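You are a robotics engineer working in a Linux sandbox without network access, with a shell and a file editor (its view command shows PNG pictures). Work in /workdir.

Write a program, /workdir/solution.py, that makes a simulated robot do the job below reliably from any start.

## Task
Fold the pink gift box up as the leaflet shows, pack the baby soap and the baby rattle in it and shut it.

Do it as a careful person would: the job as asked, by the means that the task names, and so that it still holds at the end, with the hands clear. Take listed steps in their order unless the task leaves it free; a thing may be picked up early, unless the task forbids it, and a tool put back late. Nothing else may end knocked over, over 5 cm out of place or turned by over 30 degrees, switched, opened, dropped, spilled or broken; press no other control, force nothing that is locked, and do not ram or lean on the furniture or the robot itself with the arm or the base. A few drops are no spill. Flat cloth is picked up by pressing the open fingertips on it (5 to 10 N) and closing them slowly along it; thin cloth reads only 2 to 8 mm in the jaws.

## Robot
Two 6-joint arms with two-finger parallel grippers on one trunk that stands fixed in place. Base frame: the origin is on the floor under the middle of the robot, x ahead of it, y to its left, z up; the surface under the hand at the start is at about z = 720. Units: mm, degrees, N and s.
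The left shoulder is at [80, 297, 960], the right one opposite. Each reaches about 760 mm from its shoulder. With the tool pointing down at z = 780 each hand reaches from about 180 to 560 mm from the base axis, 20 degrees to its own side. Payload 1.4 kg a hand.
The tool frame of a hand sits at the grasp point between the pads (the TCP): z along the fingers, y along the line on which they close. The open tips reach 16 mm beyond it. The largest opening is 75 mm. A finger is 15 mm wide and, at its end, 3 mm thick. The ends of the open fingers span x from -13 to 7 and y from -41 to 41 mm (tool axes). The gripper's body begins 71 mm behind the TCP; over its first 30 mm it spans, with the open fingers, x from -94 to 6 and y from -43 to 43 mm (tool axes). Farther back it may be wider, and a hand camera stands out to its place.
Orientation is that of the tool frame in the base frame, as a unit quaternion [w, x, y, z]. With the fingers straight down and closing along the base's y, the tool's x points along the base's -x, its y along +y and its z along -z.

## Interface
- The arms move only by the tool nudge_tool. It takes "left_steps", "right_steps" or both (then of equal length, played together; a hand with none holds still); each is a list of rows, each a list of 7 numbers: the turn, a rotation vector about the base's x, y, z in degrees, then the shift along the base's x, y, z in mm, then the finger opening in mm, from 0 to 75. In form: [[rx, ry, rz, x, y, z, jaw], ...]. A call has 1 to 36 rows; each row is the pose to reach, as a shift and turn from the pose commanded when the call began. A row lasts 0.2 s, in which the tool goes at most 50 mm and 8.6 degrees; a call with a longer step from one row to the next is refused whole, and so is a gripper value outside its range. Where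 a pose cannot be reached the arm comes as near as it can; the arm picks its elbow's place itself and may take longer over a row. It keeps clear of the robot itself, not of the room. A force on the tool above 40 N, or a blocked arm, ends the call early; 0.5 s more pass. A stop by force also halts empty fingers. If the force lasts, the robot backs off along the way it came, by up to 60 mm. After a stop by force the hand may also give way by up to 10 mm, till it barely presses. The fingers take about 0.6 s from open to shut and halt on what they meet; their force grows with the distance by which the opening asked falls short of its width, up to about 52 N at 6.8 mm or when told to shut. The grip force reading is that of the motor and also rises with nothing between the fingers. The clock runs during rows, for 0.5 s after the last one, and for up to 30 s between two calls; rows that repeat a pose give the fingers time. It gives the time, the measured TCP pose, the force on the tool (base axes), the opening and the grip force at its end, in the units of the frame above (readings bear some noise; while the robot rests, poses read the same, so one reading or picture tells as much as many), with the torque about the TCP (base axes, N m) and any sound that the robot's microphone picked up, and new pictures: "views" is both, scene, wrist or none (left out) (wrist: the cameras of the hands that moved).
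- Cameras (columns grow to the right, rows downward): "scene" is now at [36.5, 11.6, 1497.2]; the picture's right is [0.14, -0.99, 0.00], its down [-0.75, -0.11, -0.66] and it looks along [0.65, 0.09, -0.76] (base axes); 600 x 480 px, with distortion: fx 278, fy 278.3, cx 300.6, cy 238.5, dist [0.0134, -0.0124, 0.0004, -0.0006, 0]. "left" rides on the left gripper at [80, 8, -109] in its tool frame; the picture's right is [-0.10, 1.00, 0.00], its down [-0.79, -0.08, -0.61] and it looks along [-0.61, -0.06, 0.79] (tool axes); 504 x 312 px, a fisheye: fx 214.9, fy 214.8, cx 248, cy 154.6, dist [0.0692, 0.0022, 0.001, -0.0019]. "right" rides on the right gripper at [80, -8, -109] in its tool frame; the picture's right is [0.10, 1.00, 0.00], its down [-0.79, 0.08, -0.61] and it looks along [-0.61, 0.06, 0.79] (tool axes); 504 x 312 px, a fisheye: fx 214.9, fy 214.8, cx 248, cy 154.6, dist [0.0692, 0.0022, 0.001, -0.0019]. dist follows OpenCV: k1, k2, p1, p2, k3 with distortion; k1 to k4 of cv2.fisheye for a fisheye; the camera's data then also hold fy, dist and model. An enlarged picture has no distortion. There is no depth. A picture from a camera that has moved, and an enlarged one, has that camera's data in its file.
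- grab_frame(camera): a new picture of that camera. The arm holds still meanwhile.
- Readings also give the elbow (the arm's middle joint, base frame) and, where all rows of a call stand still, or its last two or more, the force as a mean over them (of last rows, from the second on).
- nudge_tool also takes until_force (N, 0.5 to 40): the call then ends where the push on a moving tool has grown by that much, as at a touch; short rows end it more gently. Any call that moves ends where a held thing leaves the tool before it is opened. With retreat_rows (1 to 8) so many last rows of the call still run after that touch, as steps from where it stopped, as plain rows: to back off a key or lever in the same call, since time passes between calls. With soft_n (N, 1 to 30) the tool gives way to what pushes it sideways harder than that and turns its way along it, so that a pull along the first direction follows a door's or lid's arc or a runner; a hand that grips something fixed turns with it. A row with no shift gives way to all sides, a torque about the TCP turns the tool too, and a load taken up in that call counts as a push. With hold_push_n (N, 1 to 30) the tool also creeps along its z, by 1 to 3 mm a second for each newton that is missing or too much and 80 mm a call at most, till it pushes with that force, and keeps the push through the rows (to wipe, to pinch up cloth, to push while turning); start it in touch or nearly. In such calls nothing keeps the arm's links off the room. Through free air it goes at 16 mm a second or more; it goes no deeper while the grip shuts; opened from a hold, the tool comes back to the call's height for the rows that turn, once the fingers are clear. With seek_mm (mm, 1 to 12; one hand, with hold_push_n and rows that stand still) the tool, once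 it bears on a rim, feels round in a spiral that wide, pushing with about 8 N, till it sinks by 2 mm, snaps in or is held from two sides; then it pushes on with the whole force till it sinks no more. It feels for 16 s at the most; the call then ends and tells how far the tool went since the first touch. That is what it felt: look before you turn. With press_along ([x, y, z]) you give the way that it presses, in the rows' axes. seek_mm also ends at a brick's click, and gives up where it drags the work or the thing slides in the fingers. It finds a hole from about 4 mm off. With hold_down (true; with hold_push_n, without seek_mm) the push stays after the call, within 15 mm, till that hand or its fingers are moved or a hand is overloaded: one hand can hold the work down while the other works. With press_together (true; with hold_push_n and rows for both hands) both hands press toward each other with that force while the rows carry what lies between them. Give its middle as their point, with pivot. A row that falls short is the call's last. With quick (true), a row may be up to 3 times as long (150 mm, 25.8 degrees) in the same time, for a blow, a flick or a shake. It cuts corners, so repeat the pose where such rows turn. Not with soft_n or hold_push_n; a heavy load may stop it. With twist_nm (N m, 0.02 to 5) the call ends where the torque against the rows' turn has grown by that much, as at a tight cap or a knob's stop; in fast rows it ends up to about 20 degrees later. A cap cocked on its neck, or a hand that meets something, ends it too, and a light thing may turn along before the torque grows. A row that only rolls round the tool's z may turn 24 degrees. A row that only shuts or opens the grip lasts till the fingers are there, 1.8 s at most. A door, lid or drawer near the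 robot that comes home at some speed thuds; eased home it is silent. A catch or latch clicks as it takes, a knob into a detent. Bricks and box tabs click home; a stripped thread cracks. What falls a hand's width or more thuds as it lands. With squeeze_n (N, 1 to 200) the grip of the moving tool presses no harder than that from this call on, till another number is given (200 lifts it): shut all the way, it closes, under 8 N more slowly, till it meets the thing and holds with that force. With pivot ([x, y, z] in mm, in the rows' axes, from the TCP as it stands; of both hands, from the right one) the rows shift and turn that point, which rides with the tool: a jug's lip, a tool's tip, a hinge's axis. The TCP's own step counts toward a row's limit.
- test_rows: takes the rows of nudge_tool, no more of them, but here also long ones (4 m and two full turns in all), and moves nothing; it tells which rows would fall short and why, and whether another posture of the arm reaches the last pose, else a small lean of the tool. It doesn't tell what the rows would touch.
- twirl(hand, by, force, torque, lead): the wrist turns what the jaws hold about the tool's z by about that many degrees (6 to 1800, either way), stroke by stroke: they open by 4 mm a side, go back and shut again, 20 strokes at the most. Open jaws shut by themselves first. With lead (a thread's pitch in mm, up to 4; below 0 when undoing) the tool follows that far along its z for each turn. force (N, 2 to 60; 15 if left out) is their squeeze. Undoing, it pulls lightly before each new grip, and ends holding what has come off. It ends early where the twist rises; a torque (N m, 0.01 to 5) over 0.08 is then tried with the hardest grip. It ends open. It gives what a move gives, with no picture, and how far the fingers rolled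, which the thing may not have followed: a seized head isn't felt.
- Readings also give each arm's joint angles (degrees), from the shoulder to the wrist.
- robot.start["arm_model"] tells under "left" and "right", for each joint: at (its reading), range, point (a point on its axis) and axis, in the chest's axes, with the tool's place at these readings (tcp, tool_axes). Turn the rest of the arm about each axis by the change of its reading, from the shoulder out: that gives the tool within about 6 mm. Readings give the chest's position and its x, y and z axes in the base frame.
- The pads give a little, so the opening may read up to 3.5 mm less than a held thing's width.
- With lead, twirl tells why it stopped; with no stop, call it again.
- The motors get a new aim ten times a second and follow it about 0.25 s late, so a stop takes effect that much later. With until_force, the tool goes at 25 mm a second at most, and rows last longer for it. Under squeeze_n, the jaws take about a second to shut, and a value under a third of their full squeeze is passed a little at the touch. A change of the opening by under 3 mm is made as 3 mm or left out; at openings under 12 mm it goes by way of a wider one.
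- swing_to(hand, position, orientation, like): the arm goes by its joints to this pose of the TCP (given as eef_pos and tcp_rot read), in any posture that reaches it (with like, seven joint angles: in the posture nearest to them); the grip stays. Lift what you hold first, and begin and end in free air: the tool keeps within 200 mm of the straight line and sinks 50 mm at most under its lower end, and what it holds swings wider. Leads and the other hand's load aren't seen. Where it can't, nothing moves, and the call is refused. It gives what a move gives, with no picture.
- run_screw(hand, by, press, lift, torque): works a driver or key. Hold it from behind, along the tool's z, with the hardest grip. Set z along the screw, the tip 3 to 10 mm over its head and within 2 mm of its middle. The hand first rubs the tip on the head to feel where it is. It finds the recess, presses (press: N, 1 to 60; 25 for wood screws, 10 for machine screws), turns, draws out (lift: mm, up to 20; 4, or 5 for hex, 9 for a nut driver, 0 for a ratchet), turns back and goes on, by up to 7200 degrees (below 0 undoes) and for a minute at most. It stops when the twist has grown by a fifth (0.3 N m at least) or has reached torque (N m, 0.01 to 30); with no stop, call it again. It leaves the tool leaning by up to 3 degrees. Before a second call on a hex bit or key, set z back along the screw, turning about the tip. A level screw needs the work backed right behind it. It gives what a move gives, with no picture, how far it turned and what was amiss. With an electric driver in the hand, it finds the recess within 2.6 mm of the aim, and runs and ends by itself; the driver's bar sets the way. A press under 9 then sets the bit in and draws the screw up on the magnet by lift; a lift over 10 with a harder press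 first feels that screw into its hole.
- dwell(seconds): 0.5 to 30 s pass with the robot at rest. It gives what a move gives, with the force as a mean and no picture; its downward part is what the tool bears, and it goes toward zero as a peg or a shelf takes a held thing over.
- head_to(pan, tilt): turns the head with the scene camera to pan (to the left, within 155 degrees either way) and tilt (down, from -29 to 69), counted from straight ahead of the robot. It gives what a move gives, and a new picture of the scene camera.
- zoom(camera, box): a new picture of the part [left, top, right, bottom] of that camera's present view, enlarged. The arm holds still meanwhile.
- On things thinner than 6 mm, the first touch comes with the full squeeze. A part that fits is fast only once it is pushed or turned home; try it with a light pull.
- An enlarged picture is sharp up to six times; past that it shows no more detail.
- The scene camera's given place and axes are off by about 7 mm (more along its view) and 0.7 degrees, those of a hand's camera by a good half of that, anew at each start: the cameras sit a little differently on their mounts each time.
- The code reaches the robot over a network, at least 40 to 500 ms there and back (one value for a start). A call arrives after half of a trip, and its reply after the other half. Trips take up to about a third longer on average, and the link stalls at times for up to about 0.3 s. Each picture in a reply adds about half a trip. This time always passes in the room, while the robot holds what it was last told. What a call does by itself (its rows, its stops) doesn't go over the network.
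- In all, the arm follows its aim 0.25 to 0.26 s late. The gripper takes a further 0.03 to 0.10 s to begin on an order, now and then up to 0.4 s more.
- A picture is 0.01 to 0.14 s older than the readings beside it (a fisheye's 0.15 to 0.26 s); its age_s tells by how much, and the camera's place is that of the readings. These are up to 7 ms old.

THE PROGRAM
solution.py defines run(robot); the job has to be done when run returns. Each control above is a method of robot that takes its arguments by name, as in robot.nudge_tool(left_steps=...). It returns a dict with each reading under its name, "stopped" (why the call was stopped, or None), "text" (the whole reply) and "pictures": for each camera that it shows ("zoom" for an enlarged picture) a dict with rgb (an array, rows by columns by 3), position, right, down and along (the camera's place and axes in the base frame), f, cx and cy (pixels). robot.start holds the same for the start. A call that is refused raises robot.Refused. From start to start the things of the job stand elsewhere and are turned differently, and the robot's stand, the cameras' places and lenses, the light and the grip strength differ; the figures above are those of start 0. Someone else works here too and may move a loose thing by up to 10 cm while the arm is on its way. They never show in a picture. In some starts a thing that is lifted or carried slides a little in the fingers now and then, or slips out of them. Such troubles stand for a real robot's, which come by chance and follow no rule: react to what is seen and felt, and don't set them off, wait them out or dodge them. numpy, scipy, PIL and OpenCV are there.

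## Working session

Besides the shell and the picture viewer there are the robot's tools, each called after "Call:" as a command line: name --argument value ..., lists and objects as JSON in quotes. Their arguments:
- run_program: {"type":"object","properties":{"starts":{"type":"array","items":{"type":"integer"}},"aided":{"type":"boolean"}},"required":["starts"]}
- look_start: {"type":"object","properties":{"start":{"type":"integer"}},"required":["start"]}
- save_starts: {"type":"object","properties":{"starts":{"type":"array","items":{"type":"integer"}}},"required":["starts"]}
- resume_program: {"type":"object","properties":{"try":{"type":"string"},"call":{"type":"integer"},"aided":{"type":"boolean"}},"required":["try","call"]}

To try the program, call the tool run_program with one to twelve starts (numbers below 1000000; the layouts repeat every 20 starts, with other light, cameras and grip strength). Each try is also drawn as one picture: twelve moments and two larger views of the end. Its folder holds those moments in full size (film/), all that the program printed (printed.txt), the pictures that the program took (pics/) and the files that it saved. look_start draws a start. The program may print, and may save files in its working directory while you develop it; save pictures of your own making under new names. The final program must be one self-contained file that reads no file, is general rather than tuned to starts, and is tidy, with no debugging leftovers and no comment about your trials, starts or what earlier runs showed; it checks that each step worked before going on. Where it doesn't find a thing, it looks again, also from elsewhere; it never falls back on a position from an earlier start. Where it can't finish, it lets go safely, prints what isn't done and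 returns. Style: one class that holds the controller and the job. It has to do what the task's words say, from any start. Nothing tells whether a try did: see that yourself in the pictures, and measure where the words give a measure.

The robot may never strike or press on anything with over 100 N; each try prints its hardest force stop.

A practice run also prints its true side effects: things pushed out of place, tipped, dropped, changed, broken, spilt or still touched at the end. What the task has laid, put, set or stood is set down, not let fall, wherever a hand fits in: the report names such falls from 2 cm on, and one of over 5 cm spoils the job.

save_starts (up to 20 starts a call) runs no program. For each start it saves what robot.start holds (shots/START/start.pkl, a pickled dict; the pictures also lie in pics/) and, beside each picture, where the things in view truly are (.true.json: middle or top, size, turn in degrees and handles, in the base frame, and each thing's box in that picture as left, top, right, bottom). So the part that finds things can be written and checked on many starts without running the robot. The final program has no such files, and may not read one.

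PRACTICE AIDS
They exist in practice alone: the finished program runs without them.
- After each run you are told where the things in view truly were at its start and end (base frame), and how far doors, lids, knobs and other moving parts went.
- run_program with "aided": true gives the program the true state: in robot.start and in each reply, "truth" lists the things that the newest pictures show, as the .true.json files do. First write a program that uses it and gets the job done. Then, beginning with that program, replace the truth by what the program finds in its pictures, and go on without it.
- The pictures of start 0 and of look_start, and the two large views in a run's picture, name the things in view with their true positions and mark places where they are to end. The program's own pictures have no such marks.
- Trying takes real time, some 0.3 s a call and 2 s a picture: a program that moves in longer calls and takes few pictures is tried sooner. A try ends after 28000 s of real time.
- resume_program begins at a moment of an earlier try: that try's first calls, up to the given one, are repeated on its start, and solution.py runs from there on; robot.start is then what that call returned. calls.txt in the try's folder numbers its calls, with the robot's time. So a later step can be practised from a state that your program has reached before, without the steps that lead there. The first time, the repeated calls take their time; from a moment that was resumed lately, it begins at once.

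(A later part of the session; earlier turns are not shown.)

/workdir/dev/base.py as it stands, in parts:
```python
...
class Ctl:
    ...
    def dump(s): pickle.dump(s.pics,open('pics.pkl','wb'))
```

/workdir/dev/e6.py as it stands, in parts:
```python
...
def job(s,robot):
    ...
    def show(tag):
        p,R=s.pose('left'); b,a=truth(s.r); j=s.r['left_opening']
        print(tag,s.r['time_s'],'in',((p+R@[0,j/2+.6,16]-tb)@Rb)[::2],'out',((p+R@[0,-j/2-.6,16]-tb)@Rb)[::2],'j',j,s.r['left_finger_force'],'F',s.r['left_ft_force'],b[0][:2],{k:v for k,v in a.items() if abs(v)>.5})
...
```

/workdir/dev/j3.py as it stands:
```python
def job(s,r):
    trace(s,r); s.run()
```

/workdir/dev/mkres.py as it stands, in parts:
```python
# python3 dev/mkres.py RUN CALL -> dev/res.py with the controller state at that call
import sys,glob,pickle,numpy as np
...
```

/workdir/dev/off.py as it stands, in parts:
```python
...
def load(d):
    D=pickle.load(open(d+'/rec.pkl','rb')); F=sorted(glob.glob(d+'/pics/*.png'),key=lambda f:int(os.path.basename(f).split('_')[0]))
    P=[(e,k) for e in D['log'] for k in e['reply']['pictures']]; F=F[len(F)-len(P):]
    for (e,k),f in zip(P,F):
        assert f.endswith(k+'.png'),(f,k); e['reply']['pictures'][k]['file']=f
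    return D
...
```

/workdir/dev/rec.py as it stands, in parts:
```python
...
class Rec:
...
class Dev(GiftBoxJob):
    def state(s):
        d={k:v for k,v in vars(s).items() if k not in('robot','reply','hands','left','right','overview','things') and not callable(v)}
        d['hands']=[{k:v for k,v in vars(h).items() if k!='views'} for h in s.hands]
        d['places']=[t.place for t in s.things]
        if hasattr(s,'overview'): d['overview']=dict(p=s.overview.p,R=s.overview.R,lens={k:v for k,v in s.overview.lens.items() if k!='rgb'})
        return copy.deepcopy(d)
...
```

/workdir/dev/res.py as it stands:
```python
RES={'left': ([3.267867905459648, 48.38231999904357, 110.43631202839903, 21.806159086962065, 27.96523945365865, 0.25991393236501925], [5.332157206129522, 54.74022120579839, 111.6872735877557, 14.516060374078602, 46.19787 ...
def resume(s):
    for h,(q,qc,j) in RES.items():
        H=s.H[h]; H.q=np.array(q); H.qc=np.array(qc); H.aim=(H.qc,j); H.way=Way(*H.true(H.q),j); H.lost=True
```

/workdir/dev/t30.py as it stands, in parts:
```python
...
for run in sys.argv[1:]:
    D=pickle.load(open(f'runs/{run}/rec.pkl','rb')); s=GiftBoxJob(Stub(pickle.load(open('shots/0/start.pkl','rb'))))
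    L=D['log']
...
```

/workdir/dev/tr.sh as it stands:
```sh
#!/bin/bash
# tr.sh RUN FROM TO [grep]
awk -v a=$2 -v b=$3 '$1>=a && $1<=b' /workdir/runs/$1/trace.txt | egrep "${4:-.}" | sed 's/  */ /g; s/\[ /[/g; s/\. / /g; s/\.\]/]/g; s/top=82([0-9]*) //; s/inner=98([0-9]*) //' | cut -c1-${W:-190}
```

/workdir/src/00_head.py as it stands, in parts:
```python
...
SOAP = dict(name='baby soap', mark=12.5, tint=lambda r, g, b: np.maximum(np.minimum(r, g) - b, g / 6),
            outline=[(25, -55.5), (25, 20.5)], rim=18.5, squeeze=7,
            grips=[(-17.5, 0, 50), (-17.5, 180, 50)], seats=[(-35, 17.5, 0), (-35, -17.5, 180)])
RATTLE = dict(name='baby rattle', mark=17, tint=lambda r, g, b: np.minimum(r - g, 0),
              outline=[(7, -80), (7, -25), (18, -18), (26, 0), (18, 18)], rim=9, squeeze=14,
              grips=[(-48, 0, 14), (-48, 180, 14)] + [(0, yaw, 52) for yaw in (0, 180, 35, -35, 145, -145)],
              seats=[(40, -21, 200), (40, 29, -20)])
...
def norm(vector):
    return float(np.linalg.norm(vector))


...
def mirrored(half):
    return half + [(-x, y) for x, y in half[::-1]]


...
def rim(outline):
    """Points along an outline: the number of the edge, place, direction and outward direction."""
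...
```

View /workdir/pics/m.png

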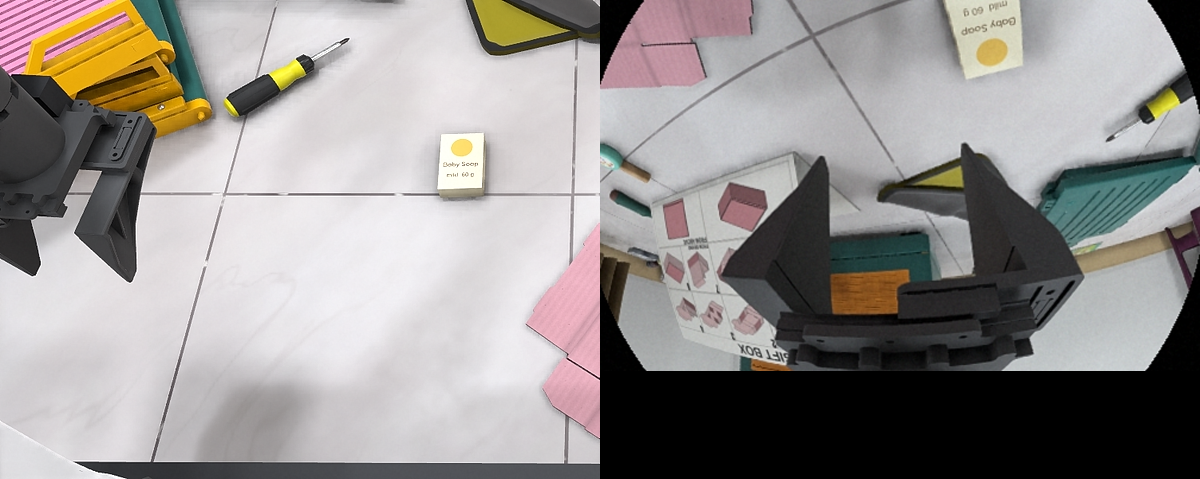

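```bash
cd /workdir; for r in 050_start1 050_start13 050_start16 050_start11 050_start17; do echo == $r; egrep "push_over|roll_over|press_tabs" runs/$r/trace.txt | head -27 | sed 's/  */ /g; s/\[ /[/g; s/\. / /g; s/\.\]/]/g; s/push_over:/p/; s/roll_over:/r/' | cut -d' ' -f1,3- | cut -c1-170; done
```

```text
== 050_start1
526 p1093 l [8 -206 66][8 -173 97] j45 g0 F[0 1 1] [359 42 -179] 
529 p1093 [1] err [-0 0.5 0.9] eBR=87(82) 
530 p1095 l [6 -192 5][6 -160 38] j45 g0 F[0 -1 2] [359 42 -179] 
531 p1096 l [4 -169 4][4 -136 37] j45 g0 F[-2 -2 -2] [359 42 -179] 
532 p1097 l [3 -143 52][2 -110 85] j45 g1 F[-3 -4 -2] [359 42 -179] front=18.9 inner=29.4 top=11.8 
533 p1099 l [2 -58 89][2 -26 123] j45 g1 F[1 -1 -1] [359 42 -179] front=85.2 eFL=89.2 eFR=89.3 inner=23.3 top=8.3 
534 p1100 l [0 -38 44][1 -5 75] j44 g0 F[-1 1 10] [359 42 -179] sL=89.7 front=83.3 inner=61.1 top=67.8 
535 p1101 l [1 -38 43][1 -6 75] j44 g0 F[0 5 11] [359 42 -179] front=83.9 top=68.8 
536 p1102 l [2 -118 58][2 -85 90] j45 g0 F[1 1 1] [359 42 -179] front=43 eFL=88.2 eFR=88.2 inner=31.9 top=37 
537 r1114 l [2 -141 57][1 -87 110] j75 g0 F[1 0 -2] [359 42 -179] 
538 r1117 l [2 -68 39][2 -15 93] j75 g1 F[0 -7 -4] [359 42 -179] front=90.5 eFL=90.4 eFR=90.4 
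539 r1119 l [2 -67 39][2 -27 60] j44 g1 F[4 -6 3] [359 42 -179] inner=38.8 top=51 
541 r1120 l [1 -68 22][1 -30 22] j36 g2 F[4 -4 6] [359 42 -179] inner=58.3 top=83.6 
542 r1121 l [1 -67 19][1 -34 19] j32 g2 F[0 -1 6] [359 42 -179] eFL=89.8 eFR=89.9 top=89.4 
544 r1122 l [1 -68 18][0 -46 18] j21 g4 F[-1 -4 7] [359 42 -179] front=90 inner=77.2 top=85.7 
545 r1123 l [1 -67 17][1 -45 17] j21 g4 F[-4 3 -2] [359 42 -179] 
546 r1125 l [0 -67 18][0 -51 18] j15 g20 F[-3 -1 0] [359 42 -179] front=90.5 inner=97.5 top=72.6 
547 r1127 l [-1 -68 18][-1 -58 18] j9 g23 F[-4 2 0] [359 42 -179] front=90 inner=109.8 top=70.3 
548 r1127 l [1 -68 18][1 -58 18] j9 g23 F[1 0 23] [359 42 -179] inner=109.1 top=71 
549 r1127 l [5 -71 12][5 -60 12] j9 g25 F[1 0 32] [359 42 -179] inner=99.3 top=81.1 click, click
550 r1127 l [0 -67 15][0 -57 15] j9 g23 F[1 -1 6] [359 42 -179] 
551 r1129 l [0 -69 21][0 -50 21] j18 g0 F[0 0 -2] [359 42 -179] front=89.5 inner=98.5 top=80.6 
552 r1132 l [-2 -69 91][-2 -50 91] j18 g0 F[1 0 -2] [359 42 -179] 
== 050_start13
553 p1093 l [2 -202 68][2 -170 100] j44 g0 F[1 0 3] [348 44 -177] 
556 p1093 [1] err [1.4 -1.1 0.5] eBR=87(82) 
557 p1095 l [7 -192 7][6 -160 39] j44 g0 F[0 0 1] [348 44 -177] 
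558 p1096 l [3 -169 5][3 -137 37] j44 g0 F[-2 -2 -2] [348 44 -177] 
559 p1097 l [2 -142 52][2 -110 84] j44 g1 F[-3 -4 -3] [348 45 -177] front=20.1 top=9.7 inner=28.5 
560 p1099 l [1 -58 90][2 -27 123] j44 g0 F[3 -4 0] [348 45 -177] eFR=89.5 front=85.5 top=6.9 inner=23.6 eFL=89.1 
561 p1100 l [-2 -38 43][-2 -6 74] j43 g0 F[-1 1 10] [348 45 -177] front=83.4 top=63.5 inner=67.8 sL=89.7 
562 p1101 l [-2 -37 44][-2 -4 76] j45 g0 F[2 5 12] [348 45 -177] top=65.9 inner=64.4 
563 p1102 l [4 -118 56][3 -84 89] j46 g0 F[1 1 2] [348 45 -177] eFR=88.3 front=43 top=34.2 inner=34 eFL=88.3 sL=88.8 
564 r1114 l [1 -139 57][0 -84 110] j75 g0 F[0 1 -2] [348 45 -177] 
565 r1117 l [3 -68 40][2 -15 94] j75 g0 F[0 -9 -4] [348 45 -177] eFR=90.2 front=90.5 eFL=90.3 
566 r1119 l [2 -67 41][2 -27 62] j45 g1 F[4 -6 4] [348 45 -177] top=46.9 inner=41.8 
567 r1120 l [1 -68 22][1 -30 23] j37 g2 F[3 -5 5] [348 45 -177] sR=91.4 top=73.6 inner=68 
568 r1121 l [1 -68 22][1 -35 22] j32 g3 F[1 -1 5] [348 45 -177] top=75.8 inner=71 
570 r1122 l [2 -69 21][2 -46 20] j22 g4 F[-1 -2 6] [348 45 -177] top=81.1 inner=80.3 
571 r1123 l [0 -69 19][0 -46 19] j22 g3 F[-4 1 0] [348 45 -177] top=81.6 
572 r1125 l [1 -68 19][1 -54 19] j13 g18 F[-1 -2 0] [348 45 -177] top=69.5 inner=104.1 
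573 r1127 l [0 -68 20][0 -58 20] j9 g21 F[-4 3 -2] [348 45 -177] eFR=89.7 inner=110.7 eFL=89.8 
574 r1127 l [0 -69 20][0 -59 20] j9 g22 F[2 0 25] [348 45 -177] top=72 inner=108.2 
575 r1127 l [5 -71 7][5 -61 7] j9 g25 F[1 -1 31] [348 45 -177] top=80.3 inner=100.1 click, click
576 r1127 l [1 -68 8][1 -57 8] j9 g22 F[1 -1 3] [348 45 -177] 
577 r1129 l [0 -72 22][0 -53 22] j18 g0 F[1 -1 -3] [348 45 -177] front=89.6 top=79.3 
578 r1132 l [-3 -71 92][-3 -52 92] j18 g0 F[0 1 -2] [348 45 -177] 
== 050_start16
614 p1093 l [3 -201 68][2 -169 100] j44 g0 F[0 0 2] [352 41 -176] 
617 p1093 [1] err [-2.1 -1.7 0.2] 
618 p1095 l [6 -192 8][6 -160 39] j44 g0 F[-1 -1 2] [352 41 -176] 
619 p1096 l [3 -169 6][3 -137 38] j44 g1 F[-3 -3 -2] [352 41 -176] top=1.3 
620 p1097 l [2 -141 53][2 -109 85] j44 g1 F[-3 -4 -2] [352 41 -176] top=10.3 front=22.4 inner=24.5 sR=91.3 
621 p1099 l [2 -58 90][2 -27 123] j44 g0 F[3 -2 1] [352 41 -176] top=7.9 front=85.2 inner=20.9 eFR=89.4 sR=90.8 eFL=89 
622 p1100 l [-1 -37 46][0 -5 77] j43 g0 F[-2 1 10] [352 41 -176] top=77.7 front=83 inner=44.4 sL=89.7 
623 p1101 l [-1 -38 42][-1 -5 74] j45 g0 F[1 6 11] [352 41 -176] top=72.7 front=84.3 inner=57.4 
624 p1102 l [3 -119 57][2 -85 90] j46 g0 F[1 0 1] [352 41 -176] top=39.2 front=42.8 inner=29.6 eFR=87.5 eFL=87.9 
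625 r1114 l [-2 -141 57][-2 -87 111] j75 g0 F[0 0 -2] [352 41 -176] 
626 r1117 l [2 -66 42][2 -14 97] j75 g0 F[1 -8 -3] [352 41 -176] front=90.5 eFR=90.2 eFL=90.2 
627 r1119 l [1 -66 39][1 -26 60] j44 g1 F[4 -5 4] [352 41 -176] top=53 inner=35.9 
628 r1120 l [0 -66 22][0 -29 22] j36 g2 F[3 -4 5] [352 41 -176] top=87.5 inner=53.6 
629 r1121 l [0 -67 20][0 -35 19] j32 g2 F[0 0 5] [352 41 -176] top=92.3 inner=55.5 
631 r1122 l [1 -67 18][1 -45 18] j21 g8 F[-1 -3 6] [352 41 -176] top=87.3 front=89.8 inner=75.1 eFR=89.6 eFL=89.6 
632 r1123 l [1 -67 19][1 -45 19] j21 g7 F[-4 1 -1] [352 41 -176] 
633 r1125 l [1 -66 18][1 -46 19] j18 g20 F[-3 0 0] [352 41 -176] top=79.9 front=90.3 inner=85.6 
634 r1127 l [-1 -67 18][-1 -50 19] j16 g20 F[-2 2 0] [352 41 -176] top=75.4 front=89.4 inner=94.2 
635 r1127 l [0 -68 13][0 -57 13] j9 g19 F[1 0 19] [352 41 -176] top=80.9 inner=99.5 click, click
636 r1127 l [2 -69 4][2 -58 4] j9 g23 F[0 2 28] [352 41 -176] 
637 r1127 l [-1 -67 4][-1 -57 4] j9 g20 F[1 -1 2] [352 41 -176] top=81.4 
638 r1129 l [0 -70 21][0 -51 21] j18 g0 F[-1 0 -3] [352 41 -176] inner=98.1 
639 r1132 l [-3 -69 92][-3 -50 92] j18 g0 F[0 0 -2] [352 41 -176] 
== 050_start11
489 p1093 l [5 -202 67][4 -170 98] j44 g0 F[2 0 1] [379 33 -178] 
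492 p1093 [1] err [-0.6 -0.6 -0.4] 
493 p1095 l [6 -194 5][5 -162 37] j44 g0 F[-1 -1 2] [379 33 -178] 
494 p1096 l [4 -168 4][3 -136 36] j44 g0 F[-3 -1 -3] [379 33 -178] 
495 p1097 l [4 -142 52][3 -110 85] j44 g1 F[-3 -4 -3] [379 33 -178] front=20.7 top=14 inner=22.8 
496 p1099 l [2 -57 88][3 -26 121] j44 g0 F[2 -2 1] [379 33 -178] front=86.2 top=11.1 inner=18.9 eFL=88.3 
497 p1100 l [2 -35 45][2 -3 76] j43 g0 F[0 1 12] [379 33 -178] eFR=89.6 front=89.6 sL=84.9 top=51.1 inner=74.5 eFL=92.3 
498 p1101 l [2 -38 45][2 -5 78] j45 g0 F[2 4 14] [379 33 -178] front=86.9 sL=85.5 top=57.3 inner=70.1 eFL=89.1 
499 p1102 l [1 -118 58][1 -84 92] j46 g0 F[0 0 1] [379 33 -178] eFR=88.8 front=45.2 top=29 inner=37.3 eFL=85.2 
500 r1114 l [0 -140 60][-1 -86 113] j75 g0 F[0 0 -2] [379 33 -178] 
501 r1117 l [5 -67 39][4 -14 94] j75 g0 F[0 -7 -1] [379 33 -178] eFR=91.5 front=90.5 eFL=91.3 
502 r1119 l [4 -67 40][4 -27 62] j45 g2 F[5 -6 6] [379 33 -178] eFR=93.5 top=40 inner=50.2 eFL=92.2 
503 r1120 l [2 -67 23][2 -29 23] j37 g2 F[5 -5 6] [379 33 -178] sL=86.3 top=56.6 inner=85.3 eFL=92.8 
504 r1121 l [2 -68 21][2 -34 21] j33 g2 F[1 -1 6] [379 33 -178] eFR=91.6 inner=90.3 
505 r1122 l [1 -68 21][1 -46 20] j21 g4 F[1 -3 6] [379 33 -178] sL=87.2 top=57.7 inner=104.1 eFL=91.4 
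506 r1123 l [2 -69 20][2 -46 19] j21 g3 F[-4 2 -1] [379 33 -178] eFR=90 
508 r1125 l [1 -67 20][1 -58 20] j8 g21 F[-1 0 0] [379 33 -178] sL=87.9 top=59.2 inner=120.2 eFL=90 
509 r1127 l [2 -68 19][2 -58 19] j8 g20 F[-5 3 0] [379 33 -178] 
510 r1127 l [2 -68 20][2 -58 20] j8 g19 F[1 -1 23] [379 33 -178] top=59.9 inner=119.6 
511 r1127 l [4 -70 7][4 -60 7] j9 g23 F[1 -1 30] [379 33 -178] top=61.4 inner=118.2 
512 r1127 l [1 -69 5][1 -59 5] j9 g21 F[-1 0 3] [379 33 -178] top=61.9 
513 r1129 l [1 -69 15][1 -50 15] j18 g2 F[0 0 -4] [379 33 -178] front=89.6 top=53.2 inner=114.5 
514 r1125 l [1 -69 16][1 -59 15] j8 g39 F[0 0 -2] [379 34 -178] front=90.5 top=58 inner=121.4 
515 r1127 l [0 -68 15][0 -58 15] j8 g39 F[-4 4 0] [379 34 -178] 
516 r1127 l [1 -68 16][1 -59 16] j8 g39 F[1 -1 21] [379 34 -178] top=58.8 inner=120.7 
517 r1127 l [5 -71 12][5 -61 12] j8 g39 F[0 0 32] [379 34 -178] top=59.5 inner=119.9 
518 r1127 l [0 -68 16][0 -58 16] j8 g39 F[3 -2 7] [379 34 -178] 
== 050_start17
533 p1093 l [2 -201 68][1 -169 100] j44 g0 F[0 -1 2] [371 36 -179] 
536 p1093 [1] err [0.3 -2.5 0.2] eFR=88(82) 
537 p1095 l [5 -193 7][5 -161 39] j44 g0 F[0 -1 1] [371 36 -179] 
538 p1096 l [3 -168 6][2 -136 38] j44 g0 F[-3 -1 -3] [371 36 -179] 
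539 p1097 l [2 -142 53][2 -110 85] j44 g1 F[-3 -4 -2] [371 36 -179] inner=30.4 top=10.4 front=19 
540 p1099 l [1 -57 89][2 -26 122] j44 g1 F[1 -2 -1] [371 36 -179] eFR=88.9 inner=24.8 top=7.1 front=85.2 sR=84.6 eFL=89.1 
541 p1100 l [0 -39 45][0 -7 76] j44 g0 F[-2 0 11] [371 36 -179] inner=106.6 top=22.8 front=86.4 sR=86.1 
542 p1101 l [-1 -40 46][-1 -8 77] j43 g0 F[1 4 15] [371 36 -179] inner=105.8 front=85.9 
543 p1102 l [1 -118 59][0 -85 90] j44 g0 F[-1 1 2] [371 36 -179] eFR=83 inner=59.1 top=9.4 front=44.5 eFL=87.8 
544 r1114 l [-1 -142 60][-1 -87 114] j75 g0 F[1 1 -3] [371 36 -179] 
545 r1117 l [1 -67 41][1 -14 96] j75 g0 F[0 -7 -3] [371 36 -179] eFR=90.4 front=90.5 sR=84.7 eFL=90.5 
546 r1119 l [1 -66 41][1 -25 63] j46 g0 F[4 -6 4] [371 36 -179] eFR=90.9 inner=76 top=12.9 eFL=91.6 
547 r1120 l [0 -66 27][0 -29 28] j36 g3 F[3 -5 8] [371 36 -179] inner=117.5 top=19.5 eFL=91.1 
549 r1121 l [0 -67 24][0 -33 25] j33 g3 F[0 -2 7] [371 36 -179] inner=120.3 top=22.7 sR=85.8 eFL=90 
551 r1122 l [0 -67 23][0 -44 23] j22 g4 F[0 -3 9] [371 36 -179] eFR=90 inner=124.9 top=31.1 sR=86.7 
552 r1123 l [0 -67 23][0 -44 23] j22 g4 F[-4 2 3] [371 36 -179] 
553 r1125 l [0 -66 24][0 -52 23] j13 g16 F[-4 0 2] [371 36 -179] inner=124.3 top=46.8 sR=87.2 
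554 r1127 l [0 -68 23][0 -58 23] j9 g19 F[-2 2 0] [371 36 -179] inner=122.6 top=55.8 
555 r1127 l [1 -68 22][1 -58 22] j9 g22 F[0 2 24] [371 36 -179] inner=120.2 top=59.3 sR=87.7 
556 r1127 l [5 -69 16][5 -59 16] j9 g23 F[1 0 34] [371 36 -179] inner=119.2 top=60.3 sL=88 
557 r1127 l [0 -67 22][0 -57 22] j9 g22 F[-1 0 11] [371 36 -179] 
558 r1129 l [-2 -68 15][-2 -48 15] j18 g1 F[0 0 0] [371 36 -179] inner=117 top=49.8 front=89.8 
559 r1132 l [-2 -73 94][-2 -53 93] j18 g0 F[0 0 -2] [372 36 -179] eFR=85.7 inner=73.8 top=33.1 front=52.1 eFL=87.8 
635 r1114 l [5 -144 58][4 -90 110] j74 g0 F[-1 0 2] [372 35 -179] 
636 r1117 l [2 -69 39][1 -15 93] j75 g3 F[0 -8 -3] [372 36 -179] eFR=90.1 front=90.5 eFL=90.2 
637 r1119 l [1 -68 36][1 -28 58] j44 g1 F[4 -6 4] [372 35 -179] 
638 r1120 l [1 -69 21][1 -31 21] j36 g2 F[4 -6 4] [372 35 -179] inner=99.9 top=43.7 
```

```bash
cd /workdir; for r in 050_start17 050_start11; do echo == $r; egrep "fold_ear|pinch_ear|square_side|fold_front" runs/$r/trace.txt | egrep "LOOK|e[FB][RL]=|s[RL]="| sed 's/  */ /g; s/\[ /[/g; s/\. / /g; s/\.\]/]/g; s/ [lr] \[[-0-9 ]*\]\[[-0-9 ]*\]//; s/F\[[-0-9 ]*\] \[[-0-9 ]*\]//' | cut -d' ' -f1,3- | cut -c1-120 | head -48 | paste - - ; done
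```

```text
== 050_start17
318 fold_ears:1481 [1] err [0.8 -2.3 0.2] 	337 fold_ear:1062 [1] err [0.4 -2.4 0.3] sR=89(89) eBR=22(22) 
349 fold_ear:1062 [1] err [-0.3 -2.8 0.5] sR=86(87) eBR=83(82) 	355 pinch_ear:1048 j16 g1  sR=89.3 eBR=169 
356 pinch_ear:1049 j75 g0  sR=89.8 eBR=88.5 	360 fold_ear:1062 [1] err [0 -2.8 0.5] sR=89(90) eBR=90(88) 
373 fold_ear:1062 [1] err [-0.1 -2.2 -0.1] sL=90(90) eBL=81(80) 	379 pinch_ear:1048 j16 g1  1 front=1 sL=90.1 back=-1 eBL=155.8 
380 pinch_ear:1049 j75 g0  front=0.1 sL=89 back=-0.3 eBL=85 	384 fold_ear:1062 [1] err [-0.3 -2.4 -0.2] sL=89(89) eBL=86(85) 
389 fold_ears:1481 [1] err [-0 -2.5 -0.3] 	407 fold_ear:1062 [1] err [0.4 -2.3 0.3] sR=90(90) eFR=25(22) 
419 fold_ear:1062 [1] err [-0.2 -1.8 -0.1] sR=86(87) eFR=88(82) 	432 fold_ear:1062 [1] err [0.5 -2.6 0 ] eFR=88(82) sL=90(89) eFL=79(80) 
438 pinch_ear:1048 j18 g0  2 eFL=153.9 sL=89.9 back=1.1 	439 pinch_ear:1049 j75 g0  eFL=83.4 sL=88 back=-0 lid=-0 
443 fold_ear:1062 [1] err [-0.3 -2.6 0.2] eFR=88(82) sL=89(88) eFL=83(83) 	449 pinch_ear:1048 j13 g1  2 eFL=161.4 sL=90 back=1.3 
450 pinch_ear:1049 j75 g0  eFL=87.8 sL=86.8 back=-0 	454 fold_ear:1062 [1] err [0.3 -2.5 0.3] eFR=88(82) sL=87(87) eFL=88(88) 
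459 fold_front:1492 [1] err [0.4 -2.7 0.2] eFR=88(82) 	463 square_side:1072 [1] err [0.2 -2.7 0.3] eFR=88(82) 
470 square_side:1078 [1] err [0.6 -2.6 -0.3] sR=87(87) eFR=88(82) 	474 square_side:1072 [1] err [0.6 -2.6 -0.3] eFR=88(82) 
481 square_side:1078 [1] err [0.4 -2.6 -0.1] sR=87(87) eFR=88(82) 	485 square_side:1072 [1] err [0.2 -2.6 -0.1] eFR=88(82) 
492 square_side:1078 [1] err [-0.3 -2 0.3] sR=87(87) eFR=88(82) 	496 square_side:1072 [1] err [0 -2 0.2] eFR=88(82) 
503 square_side:1078 [1] err [0 -2.6 -0.3] eFR=88(82) sL=88(87) 	507 square_side:1072 [1] err [-0.1 -2.6 -0.3] eFR=88(82) 
514 square_side:1078 [1] err [0.2 -2.2 0.4] eFR=88(82) sL=88(87) 	518 square_side:1072 [1] err [0.3 -2.2 0.4] eFR=88(82) 
520 square_side:1075 j28 g0  sL=87.5 	525 square_side:1078 [1] err [0.6 -2.4 0.3] eFR=88(82) sL=88(88) 
566 fold_front:1505 [1] err [0.4 -2.8 0.1] front=51(52) top=30(33) inner=79(74) 	572 fold_front:1492 [1] err [0.3 -2.8 0.1] inner=79(74) 
576 square_side:1072 [1] err [0.3 -2.8 0 ] inner=79(74) 	583 square_side:1078 [1] err [0.2 -2.7 -0.1] inner=79(74) sR=87(88) 
587 square_side:1072 [1] err [0.2 -2.7 -0.1] inner=79(74) 	594 square_side:1078 [1] err [0.4 -2.5 0.5] inner=79(74) sR=88(88) 
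598 square_side:1072 [1] err [0.5 -2.5 0.5] inner=79(74) 	605 square_side:1078 [1] err [0.3 -2.1 -0.2] inner=79(74) sR=88(88) 
609 square_side:1072 [1] err [0.4 -2 -0.3] inner=79(74) 	611 square_side:1075 j28 g0  eBR=88 
616 square_side:1078 [1] err [0.4 -2.9 0.3] inner=79(74) sL=89(88) 	620 square_side:1072 [1] err [0.4 -2.9 0.4] inner=79(74) 
627 square_side:1078 [1] err [0.7 -3 -0 ] inner=79(74) sL=89(88) 	653 fold_front:1505 [1] err [0.1 -2.6 -0.2] front=51(52) top=31(33) inner=78(74) 
== 050_start11
296 fold_ears:1481 [1] err [-0.8 -1 -0.5] 	315 fold_ear:1062 [1] err [0.1 -1.2 -0.5] sR=88(89) eBR=23(23) 
327 fold_ear:1062 [1] err [-0.8 -1.2 -0.5] sR=86(86) eBR=81(80) 	333 pinch_ear:1048 j18 g1  eBR=162.2 sR=90.2 
334 pinch_ear:1049 j74 g0  eBR=87 sR=88.8 	338 fold_ear:1062 [1] err [-0.5 -1.2 -0.5] sR=88(89) eBR=88(87) 
351 fold_ear:1062 [1] err [-0.7 -0.6 -0.6] sL=89(89) eBL=80(80) 	357 pinch_ear:1048 j16 g1  1 back=-1 eBL=156.8 front=1.4 sL=90.2 
358 pinch_ear:1049 j75 g0  back=-0.3 eBL=83.3 front=0.1 sL=87.2 	362 fold_ear:1062 [1] err [-0.8 -0.8 -0.7] sL=88(87) eBL=84(83) 
368 pinch_ear:1048 j13 g0  1 back=-0.9 eBL=162.6 front=0.6 sL=89.2 	369 pinch_ear:1049 j75 g0  back=-0.1 eBL=88.2 front=0 sL=86.7 
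373 fold_ear:1062 [1] err [-0.9 -0.8 -0.7] sL=87(87) eBL=89(88) 	378 fold_ears:1481 [1] err [-0.8 -0.7 -0.8] 
396 fold_ear:1062 [1] err [-1.1 -0.7 -0.4] sR=88(88) eFR=22(22) 	408 fold_ear:1062 [1] err [-0.5 -0.6 -0.3] sR=86(86) eFR=83(83) 
414 pinch_ear:1048 j18 g1  back=0 lid=0 sR=89.9 eFR=165.9 	415 pinch_ear:1049 j75 g0  sR=89.4 eFR=89 
419 fold_ear:1062 [1] err [-0.7 -0.7 -0.5] sR=89(89) eFR=89(89) 	432 fold_ear:1062 [1] err [-0.8 -1.1 -0.2] sL=87(86) eFL=81(81) 
438 pinch_ear:1048 j17 g0  1 back=0.9 sL=89.9 eFL=157.3 	439 pinch_ear:1049 j75 g0  back=-0 lid=0 sL=84.8 eFL=85.3 
443 fold_ear:1062 [1] err [-0.9 -1.1 -0.2] sL=85(85) eFL=85(85) 	448 fold_front:1492 [1] err [-0.9 -1.2 -0.3] 
452 square_side:1072 [1] err [-1 -1.3 -0.3] 	453 square_side:1074 j29 g0  sL=73.5 
454 square_side:1075 j29 g1  sL=70.2 	455 square_side:1076 [378 32 -178] sL=70.9 
456 square_side:1077 j29 g0  sL=73 	459 square_side:1078 [1] err [-0.2 -1.4 -0.3] sL=73(73) 
463 square_side:1072 [1] err [-0.2 -1.4 -0.3] 	464 square_side:1074 j29 g0  sL=66.3 
465 square_side:1075 j29 g1  sL=70.2 	466 square_side:1076 [378 32 -178] sL=71.4 
467 square_side:1077 j29 g0  sL=73 	470 square_side:1078 [1] err [-0.4 -1.6 -0.3] sL=73(73) 
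474 square_side:1072 [1] err [-0.4 -1.6 -0.3] 	475 square_side:1074 j29 g0  sL=66.6 
476 square_side:1075 j29 g0  sL=74 	477 square_side:1076 [378 32 -178] sL=74.9 
478 square_side:1077 j29 g0  sL=73 	481 square_side:1078 [1] err [-0.5 -1.6 -0.4] sL=73(73) 
527 fold_front:1505 [1] err [-0.6 -1.5 -0.6] front=56(52) top=-1(35) inner=106(72) sL=73(88) 	533 fold_front:1492 [1] err [-0.8 -1.5 -0.5] top=-1(35) inner=106(72) sL=73(88) 
537 square_side:1072 [1] err [-0.8 -1.5 -0.5] top=-1(35) inner=106(72) sL=73(88) 	544 square_side:1078 [1] err [-0.3 -1 0.3] top=-1(35) inner=106(72) sL=88(88) 
548 square_side:1072 [1] err [-0.5 -1 0.3] top=-1(35) inner=106(72) 	555 square_side:1078 [1] err [-0.4 -1.3 0 ] top=-1(35) inner=106(72) sL=89(88) 
```

```bash
cd /workdir; for r in 050_start14 050_start19 049_start4 049_start9 049_start13 049_start19; do echo == $r; egrep "push_over|roll_over" runs/$r/trace.txt | sed 's/  */ /g; s/\[ /[/g; s/\. / /g; s/\.\]/]/g; s/push_over:/p/; s/roll_over:/r/; s/ \[3[0-9]* [0-9]* -*1[78][0-9]\]//; s/eF[LR]=[0-9.]* //g' | cut -d' ' -f1,3- | cut -c1-170 | sed -n '5,7p;9p;12,26p' | egrep "=|click"; done 2>&1; W=150 dev/tr.sh 050_start11 449 456
```

```text
== 050_start14
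561 p1097 l [1 -143 51][1 -110 85] j47 g2 F[-3 -4 -2] inner=25.4 top=8.8 front=21.1 
562 p1099 l [-1 -58 90][0 -25 125] j46 g0 F[4 -3 2] inner=23 top=7.4 front=85.3 sL=88.1 
563 p1100 l [-1 -38 43][-1 -4 76] j46 g0 F[-1 1 9] inner=53 top=76 front=84.6 sL=89.8 
565 p1102 l [3 -118 58][2 -84 91] j46 g0 F[-1 1 2] inner=26 top=41.9 front=43.5 
568 r1119 l [-1 -67 39][-1 -27 61] j45 g2 F[4 -7 5] inner=32 top=56.3 
569 r1120 l [-2 -68 21][-2 -29 22] j37 g3 F[3 -5 5] inner=47.4 sR=91.4 top=92.8 
571 r1121 l [-1 -68 17][-1 -35 17] j32 g3 F[-1 -2 5] inner=51.8 top=97.3 
572 r1122 l [-1 -68 16][-1 -43 16] j24 g12 F[1 -4 7] inner=64.1 top=94.6 
573 r1123 l [-1 -68 16][-1 -44 16] j23 g9 F[-3 1 -3] top=95.5 front=89.1 
574 r1125 l [-1 -68 16][-1 -45 16] j21 g19 F[-3 1 -3] inner=72.8 top=89.1 front=89.6 
575 r1127 l [-1 -68 16][-1 -48 16] j19 g22 F[-4 3 -3] inner=81.3 top=84 front=88.9 
576 r1127 l [-2 -70 17][-3 -51 18] j17 g20 F[0 -1 22] inner=90.1 top=78.2 
577 r1127 l [3 -72 13][3 -54 13] j17 g23 F[1 0 36] inner=91.2 top=77.4 front=89.4 
578 r1127 l [-1 -68 16][-1 -51 17] j16 g20 F[2 -3 8] inner=93.5 top=75.7 
579 r1129 l [-3 -68 10][-3 -49 10] j18 g7 F[-1 0 -8] inner=91.6 top=77.4 front=88.9 
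580 r1125 l [-3 -68 11][-3 -58 11] j8 g40 F[-1 -2 -2] inner=110.6 top=69.5 front=90.2 
583 r1127 l [0 -70 8][0 -61 8] j8 g40 F[2 -1 33] inner=109.5 top=70.7 
== 050_start19
556 p1097 l [3 -144 49][3 -112 82] j44 g1 F[-3 -4 -3] top=11.6 front=19.5 inner=19.6 
557 p1099 l [0 -60 90][1 -29 124] j44 g0 F[3 -4 2] top=9.7 front=83.4 inner=17.1 
558 p1100 l [-2 -39 51][-2 -6 82] j44 g0 F[-1 0 12] sL=89.8 top=84.1 front=81.3 inner=29.4 
560 p1102 l [3 -118 57][3 -86 89] j44 g0 F[0 1 2] top=42.1 front=44.7 inner=28.7 
563 r1119 l [-2 -64 40][-2 -23 63] j46 g2 F[4 -6 5] top=51.5 inner=32.4 
564 r1120 l [-2 -65 22][-2 -27 23] j36 g3 F[2 -5 5] sR=91.4 top=87.9 inner=51.3 
565 r1121 l [-2 -66 19][-2 -41 19] j24 g4 F[1 -1 5] top=96.6 inner=60.5 
567 r1122 l [-3 -65 19][-3 -43 19] j21 g4 F[1 -3 7] top=88.5 front=89.4 inner=74 
569 r1125 l [-3 -65 18][-3 -44 19] j19 g20 F[-3 0 1] top=83.5 front=90.2 inner=80.3 
570 r1127 l [-4 -65 19][-4 -49 19] j16 g20 F[-3 3 1] top=75.6 front=89.6 inner=93.7 
571 r1127 l [-3 -65 18][-3 -50 18] j14 g21 F[-1 0 23] top=72.6 inner=98.9 
572 r1127 l [-1 -66 2][-1 -52 3] j13 g11 F[-1 3 24] top=69.7 inner=107.1 
573 r1127 l [-3 -65 1][-3 -55 2] j9 g22 F[1 0 0] top=70.3 inner=109.8 
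574 r1129 l [-2 -70 20][-3 -51 20] j18 g0 F[0 0 -2] top=69.5 inner=108.8 
575 r1125 l [-2 -65 20][-2 -55 20] j9 g40 F[-2 -1 0] front=90.2 inner=110.4 
578 r1127 l [2 -68 16][2 -58 16] j9 g40 F[-1 1 35] top=70.7 inner=109.4 
== 049_start4
600 p1063 l [2 -144 51][2 -111 85] j47 g2 F[-3 -4 -2] inner=22.4 top=13.3 front=18.8 
601 p1065 l [2 -59 89][3 -26 123] j46 g1 F[1 -2 -1] sL=86.8 inner=18.6 top=10.6 front=85.4 
602 p1066 l [2 -36 48][2 -2 81] j46 g0 F[-2 1 10] sL=89.7 inner=35.1 top=82.5 front=83.1 sR=89.7 
604 p1068 l [4 -119 58][3 -85 91] j46 g0 F[1 1 1] inner=28 top=40.9 front=42.9 
607 r1085 l [2 -67 38][1 -26 60] j45 g2 F[2 -6 4] inner=34 top=56 
608 r1086 l [2 -67 23][2 -29 23] j36 g2 F[3 -6 5] inner=49.6 top=90.1 
609 r1087 l [1 -68 19][1 -35 19] j32 g2 F[0 0 5] inner=53.9 top=94.1 
611 r1088 l [1 -67 18][1 -45 18] j21 g6 F[2 -4 5] inner=76 top=86.9 front=89.6 
613 r1091 l [1 -67 18][1 -48 18] j18 g20 F[-3 -1 0] inner=87.8 top=78.4 front=90.4 
614 r1093 l [0 -67 18][0 -51 18] j15 g19 F[-3 1 -2] inner=97.5 top=73.2 front=89.9 
615 r1093 l [1 -67 15][1 -56 15] j9 g19 F[1 0 21] inner=100 top=80.4 click, click
616 r1093 l [3 -68 2][3 -58 2] j9 g23 F[0 0 28] inner=99.5 top=81 
618 r1094 l [-1 -70 21][-1 -51 21] j18 g0 F[-1 -1 -2] inner=98.2 
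== 049_start9
593 p1063 l [3 -142 52][2 -110 85] j44 g1 F[-3 -4 -2] inner=27.2 top=10.9 front=19.4 
594 p1065 l [3 -58 89][3 -26 122] j44 g0 F[1 -2 -1] inner=22.7 top=8.2 front=84.7 sL=87.3 
595 p1066 l [1 -35 43][1 -2 74] j44 g0 F[-1 4 9] inner=67.2 top=61.5 front=85.9 sR=86.8 
597 p1068 l [4 -118 57][4 -85 89] j44 g0 F[1 0 1] inner=34.9 top=33.2 front=42.3 
600 r1085 l [3 -67 40][3 -26 62] j45 g0 F[5 -5 4] inner=43.9 top=43.6 
601 r1086 l [1 -67 22][1 -30 23] j36 g2 F[3 -6 5] inner=69.4 top=72.6 sR=87.8 sL=87.7 
602 r1087 l [1 -67 20][1 -33 20] j32 g2 F[1 -1 6] inner=72.9 top=75.2 
603 r1088 l [1 -66 20][1 -44 19] j21 g3 F[1 -3 5] inner=85.2 top=76.9 sR=88.3 sL=88.3 
605 r1091 l [1 -67 19][1 -57 19] j9 g26 F[-2 0 0] inner=108.7 top=71.4 
606 r1093 l [0 -67 19][0 -57 19] j9 g25 F[-4 3 -1] front=90 
608 r1093 l [5 -70 14][5 -60 14] j9 g27 F[0 1 34] inner=105.8 top=74.4 
609 r1093 l [0 -67 17][0 -57 17] j9 g26 F[2 -1 8] inner=104.7 top=75.6 
610 r1094 l [0 -71 21][0 -52 21] j18 g0 F[0 -2 -1] top=74.6 
611 r1091 l [0 -67 21][0 -57 21] j9 g33 F[0 0 0] inner=106 
612 r1093 l [0 -67 20][0 -57 20] j9 g33 F[-6 3 0] top=73.9 
== 049_start13
531 p1063 l [2 -142 53][1 -110 85] j45 g1 F[-4 -5 -1] front=21.4 top=14.2 inner=21.2 
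532 p1065 l [6 -58 86][6 -26 119] j45 g0 F[-4 -2 -1] sR=85.3 front=86.4 top=11.6 inner=17.9 sL=88 
533 p1066 l [4 -36 40][4 -3 71] j44 g0 F[0 2 9] sR=89.7 front=87.4 top=90.7 inner=37.9 sL=89.7 
535 p1068 l [1 -116 60][1 -83 92] j45 g0 F[5 2 1] front=44.7 top=50.5 inner=17.6 
538 r1085 l [3 -68 38][3 -27 60] j45 g1 F[4 -7 2] top=66.9 inner=20.4 
539 r1086 l [1 -68 25][1 -31 26] j35 g3 F[5 -5 8] top=97.6 inner=40.2 
540 r1087 l [2 -68 25][2 -34 24] j33 g3 F[1 -3 8] inner=43 
542 r1088 l [1 -69 24][1 -46 24] j22 g7 F[-4 -1 10] inner=60.3 
544 r1091 l [2 -67 23][2 -45 23] j20 g22 F[-5 1 0] top=93.9 inner=65.4 
545 r1093 l [0 -69 23][0 -49 23] j19 g21 F[-4 3 1] front=88.9 top=90.7 inner=71.5 
546 r1093 l [1 -70 24][1 -50 24] j19 g20 F[2 -2 25] inner=72.2 
547 r1093 l [5 -71 20][5 -51 20] j18 g22 F[4 -3 36] top=90.1 
549 r1093 l [0 -71 23][0 -51 23] j18 g21 F[-1 0 12] top=89 inner=74.2 
550 r1094 l [0 -70 17][0 -50 17] j18 g3 F[0 1 -2] top=81.7 inner=85 
551 r1091 l [0 -69 17][0 -56 17] j12 g24 F[-2 -1 0] front=90.5 top=68.8 inner=106 
552 r1093 l [0 -70 17][-1 -60 17] j9 g27 F[-4 2 0] front=90 top=70.5 inner=109.6 
553 r1093 l [1 -69 18][1 -59 18] j9 g27 F[2 -1 26] top=73.3 inner=106.9 
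554 r1093 l [5 -72 11][5 -62 11] j9 g29 F[3 0 35] top=81.4 inner=99.1 click, click
== 049_start19
622 p1063 l [2 -142 49][1 -110 82] j44 g2 F[-3 -5 -3] top=12.8 front=19.8 inner=19.9 
623 p1065 l [1 -58 91][1 -27 124] j44 g0 F[2 -1 0] sL=87.1 top=11.3 front=84 inner=18.2 
624 p1066 l [1 -36 49][1 -4 80] j44 g0 F[-1 -1 11] sR=89.8 sL=89.8 top=81.5 front=82.4 inner=35.9 
626 p1068 l [2 -117 59][2 -85 91] j44 g0 F[0 1 2] top=41.1 front=44.9 inner=29.9 
629 r1085 l [0 -65 39][0 -24 61] j45 g2 F[4 -6 6] top=52.8 inner=34.3 
630 r1086 l [0 -65 23][0 -27 24] j37 g3 F[4 -6 5] top=85.9 inner=52.7 
631 r1087 l [-1 -66 20][-2 -31 21] j33 g1 F[0 -1 5] top=91.5 
633 r1088 l [-1 -65 19][-2 -42 19] j22 g3 F[0 -3 5] top=86.9 front=90 inner=72.8 
634 r1089 l [-2 -65 19][-2 -42 19] j22 g2 F[-4 1 0] top=87.5 
635 r1091 l [-2 -65 19][-2 -45 19] j19 g20 F[-5 0 -2] top=83.7 inner=79.8 
636 r1093 l [-3 -66 19][-3 -49 19] j16 g18 F[-5 2 -2] top=77.4 front=89.3 inner=91.1 
637 r1093 l [-1 -66 18][-1 -51 19] j14 g21 F[2 -2 22] top=72.6 inner=99.2 
638 r1093 l [1 -66 0][0 -52 0] j12 g15 F[-2 1 27] top=69.7 inner=107.4 
639 r1093 l [-2 -65 2][-2 -55 2] j9 g22 F[-1 1 0] top=70.5 front=90 inner=109.6 
640 r1094 l [0 -70 20][0 -51 20] j18 g0 F[0 0 -2] top=69.5 inner=108.8 
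641 r1091 l [0 -65 21][0 -55 21] j9 g36 F[1 0 0] inner=110.3 
644 r1093 l [5 -69 16][5 -59 16] j9 g36 F[0 0 34] top=71.1 inner=109 
449 811 square_side:1072 l [-95 -5 84][-65 -5 84] j29 g0 F[7 -4 -2] [379 32 -178] 
452 LOOK square_side:1072 [1] err [-1 -1.3 -0.3] 
453 815 square_side:1074 l [-101 -4 52][-71 -4 51] j29 g0 F[0 0 5] [379 32 -178] sL=73.5 
454 816 square_side:1075 l [-105 -5 50][-75 -5 48] j29 g1 F[-7 4 3] [379 32 -178] sL=70.2 
455 825 square_side:1076 [378 32 -178] sL=70.9 
456 827 square_side:1077 l [-101 -12 83][-71 -12 83] j29 g0 F[1 0 -2] [378 32 -178] sL=73 
```

```bash
cd /workdir; for r in 11 14 17 19; do grep -m1 -B1 "push_over" runs/050_start$r/trace.txt | head -1 | cut -c1-150; done
cat > dev/mkres2.py <<'E'
"""python3 dev/mkres2.py RUNDIR:CALL ... -> dev/res.py (states after those calls, picked by the robot's time)"""
import sys,pickle,base64,zlib
out={}
for a in sys.argv[1:]:
    run,call=a.split(':'); d=pickle.load(open(f'runs/{run}/rec.pkl','rb')); n=int(call)-d.get('n0',0); log=d['log']
    st=dict(log[n]['state'] if n<len(log) else d['end']); st['hands']=log[n-1]['state']['hands']
    reply=[l['reply'] for l in log[:n] if 'left_opening' in l['reply']][-1]
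    print(a,log[n-1]['call'],log[n-1]['where'][-6:],log[n-1]['reply'].get('stopped'),reply['time_s'])
    out[reply['time_s']]=dict(state=st,true=log[n-1]['true'],n=int(call),reply=reply)
blob=base64.b64encode(zlib.compress(pickle.dumps(out))).decode()
open('dev/res.py','w').write(f'''
RES={blob!r}
def run(robot):
    import base64,zlib
    d=pickle.loads(zlib.decompress(base64.b64decode(RES)))
    d=min(d.values(),key=lambda d:norm(np.subtract(d['reply']['left_joint angles']+d['reply']['right_joint angles'],robot.start['left_joint angles']+robot.start['right_joint angles']))+abs(d['reply']['time_s']-robot.start['time_s'])/10); st=d['state']
    r=Rec(robot); r.true={{**d['true'],**r.true}}; r.n=d['n']; s=Dev.__new__(Dev); r.job=s
    s.robot=r; s.reply={{**d['reply'],**robot.start}}
    s.left,s.right=s.hands=tuple(SimpleNamespace(**h,views=[]) for h in st.pop('hands'))
    s.overview=SimpleNamespace(**st.pop('overview'),pink=np.zeros((480,600))); s.things=[SimpleNamespace(**{{**t,'outline':rim(np.array(mirrored(t['outline']),float))}},hand=h,place=p) for t,h,p in zip((SOAP,RATTLE),s.hands,st.pop('places'))]; vars(s).update(st)
    try: job(s,r)
    except Exception as e: print('FAIL',r.n,repr(e),[f'{{x.name}}:{{x.lineno}}' for x in traceback.extract_tb(e.__traceback__)][1:])
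    finally: pickle.dump(dict(log=r.log,n0=d['n'],end=s.state()),open('rec.pkl','wb'))
''')
E
cat dev/dry3.py dev/clear.py b.sh
```

```text
488 886 hold:881 r [ 8 21  7][14 23  7] j5 g0 F[ 3  2 25] [ 379.   33. -178.]   
554 898 hold:881 r [ 8 20  8][13 21  8] j4 g0 F[ 4  3 27] [ 367.   32. -177.]   
532 930 hold:881 r [13 20  7][18 21  7] j4 g0 F[ 3  4 25] [ 371.   36. -179.]   
549 884 hold:881 r [12 20  6][17 22  7] j4 g0 F[ 1  3 26] [ 355.   29. -176.]   
# kinematic dry run of the whole job on a layout: readings follow commands, looks are scripted
import pickle,sys,numpy as np,os,json,glob
G={'__name__':'x'}; exec(compile(open('/workdir/solution.py').read(),'solution.py','exec'),G); globals().update(G)
st=int(sys.argv[1]); os.makedirs(f'/tmp/dry{st}',exist_ok=True); os.chdir(f'/tmp/dry{st}')
S=pickle.load(open(f'/workdir/shots/{st}/start.pkl','rb')); T={}
for f in glob.glob(f'/workdir/shots/{st}/pics/*.true.json'):
    d=json.load(open(f)); d=d if isinstance(d,list) else d.get('things',d)
    for t in d: T[t['name']]=t
place=np.array([*T['pink gift box']['centre'][:2],T['pink gift box']['yaw']%360])
class Fake:
    Refused=KeyError
    def __init__(s): s.start=dict(S); s.t=0; s.jaw={'left':75,'right':75}
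    def __getattr__(s,k):
        def f(**kw):
            r=dict(S,pictures={},stopped=None,text='')
            s.t+=.5+.2*len(kw.get('left_steps') or kw.get('right_steps') or [])+kw.get('seconds',0); r['time_s']=s.t
            for h in JOB[0].hands:
                r[h.name+'_joint angles']=np.insert(h.q,2,0)
                if h.name+'_steps' in kw: s.jaw[h.name]=kw[h.name+'_steps'][-1][6]
                r[h.name+'_opening']=s.jaw[h.name]
            if kw.get('squeeze_n')==24: r['heard']='click'
            return r
        return f
JOB=[]
def cs(s):
    JOB.append(s); s.place=place; s.park(s.left); s.park(s.right); s.robot.true['place']=place
    for th,o in zip(s.things,(17.5,27)):
        t=T[th.name]; th.true=np.r_[laid_at(np.array([0,o]),(*t['centre'][:2],t['yaw']),0)[:2],t['yaw']]
def look(s,hand=None,slack=4):
    for n,(a,b) in s.unsure.items():
        if 'ear' in n: s.angles[n]=(88 if s.angles[n]>60 else 74 if s.angles[n]>-8 or 'left' in n else 25) if b>50 else -38
        elif a==78: s.angles[n]=90
        elif s.unsure is ROLLED: pass
        elif n=='back' and b<70: s.angles[n]=15 if b==45 else 43
        elif n=='lid' and b<30: s.angles[n]=6
        elif n in('back','lid') or (a,b)==(40,110): pass
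        else: s.angles[n]=min(b,88.5 if n!='flap' else 60,s.angles[n]+(12 if n=='inner' else 24))
    s.unsure={}
def locate(s,th):
    if th.place is None: th.place=th.true
def stands(s,thing):
    offset = (thing.outline[:, 2].min() + thing.outline[:, 2].max()) / 2
    return [(*laid_at(np.array([0, -offset]), (400,390*thing.hand.side, yaw), 0)[:2], yaw) for yaw in (90, -90, 60, 120, -60, -120, 30, 150, -30, -150, 0, 180)]
J=GiftBoxJob
J.calibrate_scene=cs; J.calibrate=lambda s,n:0; J.look=look; J.locate=locate; J.stands=stands; J.camera=lambda s,h=None:SimpleNamespace(hand=h)
J.find_thing=staticmethod(lambda *a:True); J.check_grip=lambda *a:0
if len(sys.argv)>2: exec(open(sys.argv[2]).read())
r=Fake(); G['run'](r); print('ok',st,r.t); os.system("egrep -h 'PLAN|TROUBLE' trace.txt")
# appended to dry2: clearance between the hands / arms, trunk margin and joint margins per step
import traceback,collections
def balls(h,q,jaw):
    p,R=true_pose(h,q); pts=forward(h,q)[2]; s=jaw/2; B=[]
    for sg in(1,-1): B+=[((0,sg*(s+2),12),5),((-10,sg*(s+4),-10),14),((-20,sg*(s+9),-35),22),((-60,sg*12,-52),22),((-84,sg*10,-60),12)]
    B+=[((x,y,-83),15) for x in(-8,-32,-56,-80) for y in(-31,0,31)]+[((-44,0,z),31) for z in(-110,-135)]+[((x,0,-118),10) for x in(10,30,50)]+[((85,0,-118),22)]
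    out=[np.r_[p+R@np.array(c,float),r] for c,r in B]
    for a,b,r in((pts[2],pts[3],38),(pts[3],pts[4],38),(pts[4],p+R@[-44,0,-150],36)): out+=[np.r_[a+(b-a)*k,r] for k in np.linspace(0,1,7)]
    return np.array(out)
REP=collections.OrderedDict()
oldplay=GiftBoxJob.play
def play(s,*paths,**o):
    w=[x for x in traceback.extract_stack() if x.filename=='solution.py' and x.name not in('work','go','play','swing','hover','run','wrapped','rise','park')][-1]
    key=w.name+':'+paths[0][0].name+str(sum(v>85 for k,v in s.angles.items() if 'ear' in k))
    P={h.name:p for h,p in paths}; e=REP.setdefault(key,dict(gap=999,trunk=999,joint=99,pitch=0))
    for k in range(max(map(len,P.values()))):
        B=[]
        for h in s.hands:
            q,pose=P[h.name][min(k,len(P[h.name])-1)] if h.name in P else (h.q,h.way)
            B.append(balls(h,q,pose.jaw))
            if h.name in P:
                low=B[-1][B[-1][:,2]-B[-1][:,3]<920]
                if len(low): e['trunk']=min(e['trunk'],round((low[:,0]-low[:,3]).min()-178))
                m=np.minimum(q-h.limits[0],h.limits[1]-q)
                if m.min()<e['joint']: e['joint']=round(m.min(),1); e['j']=h.name[0]+str(m.argmin())
        d=np.linalg.norm(B[0][:,None,:3]-B[1][None,:,:3],axis=2)-B[0][:,None,3]-B[1][None,:,3]
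        e['gap']=min(e['gap'],round(d.min()))
    return oldplay(s,*paths,**o)
GiftBoxJob.play=play
import atexit
atexit.register(lambda:[print(k,v) for k,v in REP.items()])
#!/bin/bash
cd /workdir; cat "$@" > solution.py; python3 -m py_compile solution.py
```

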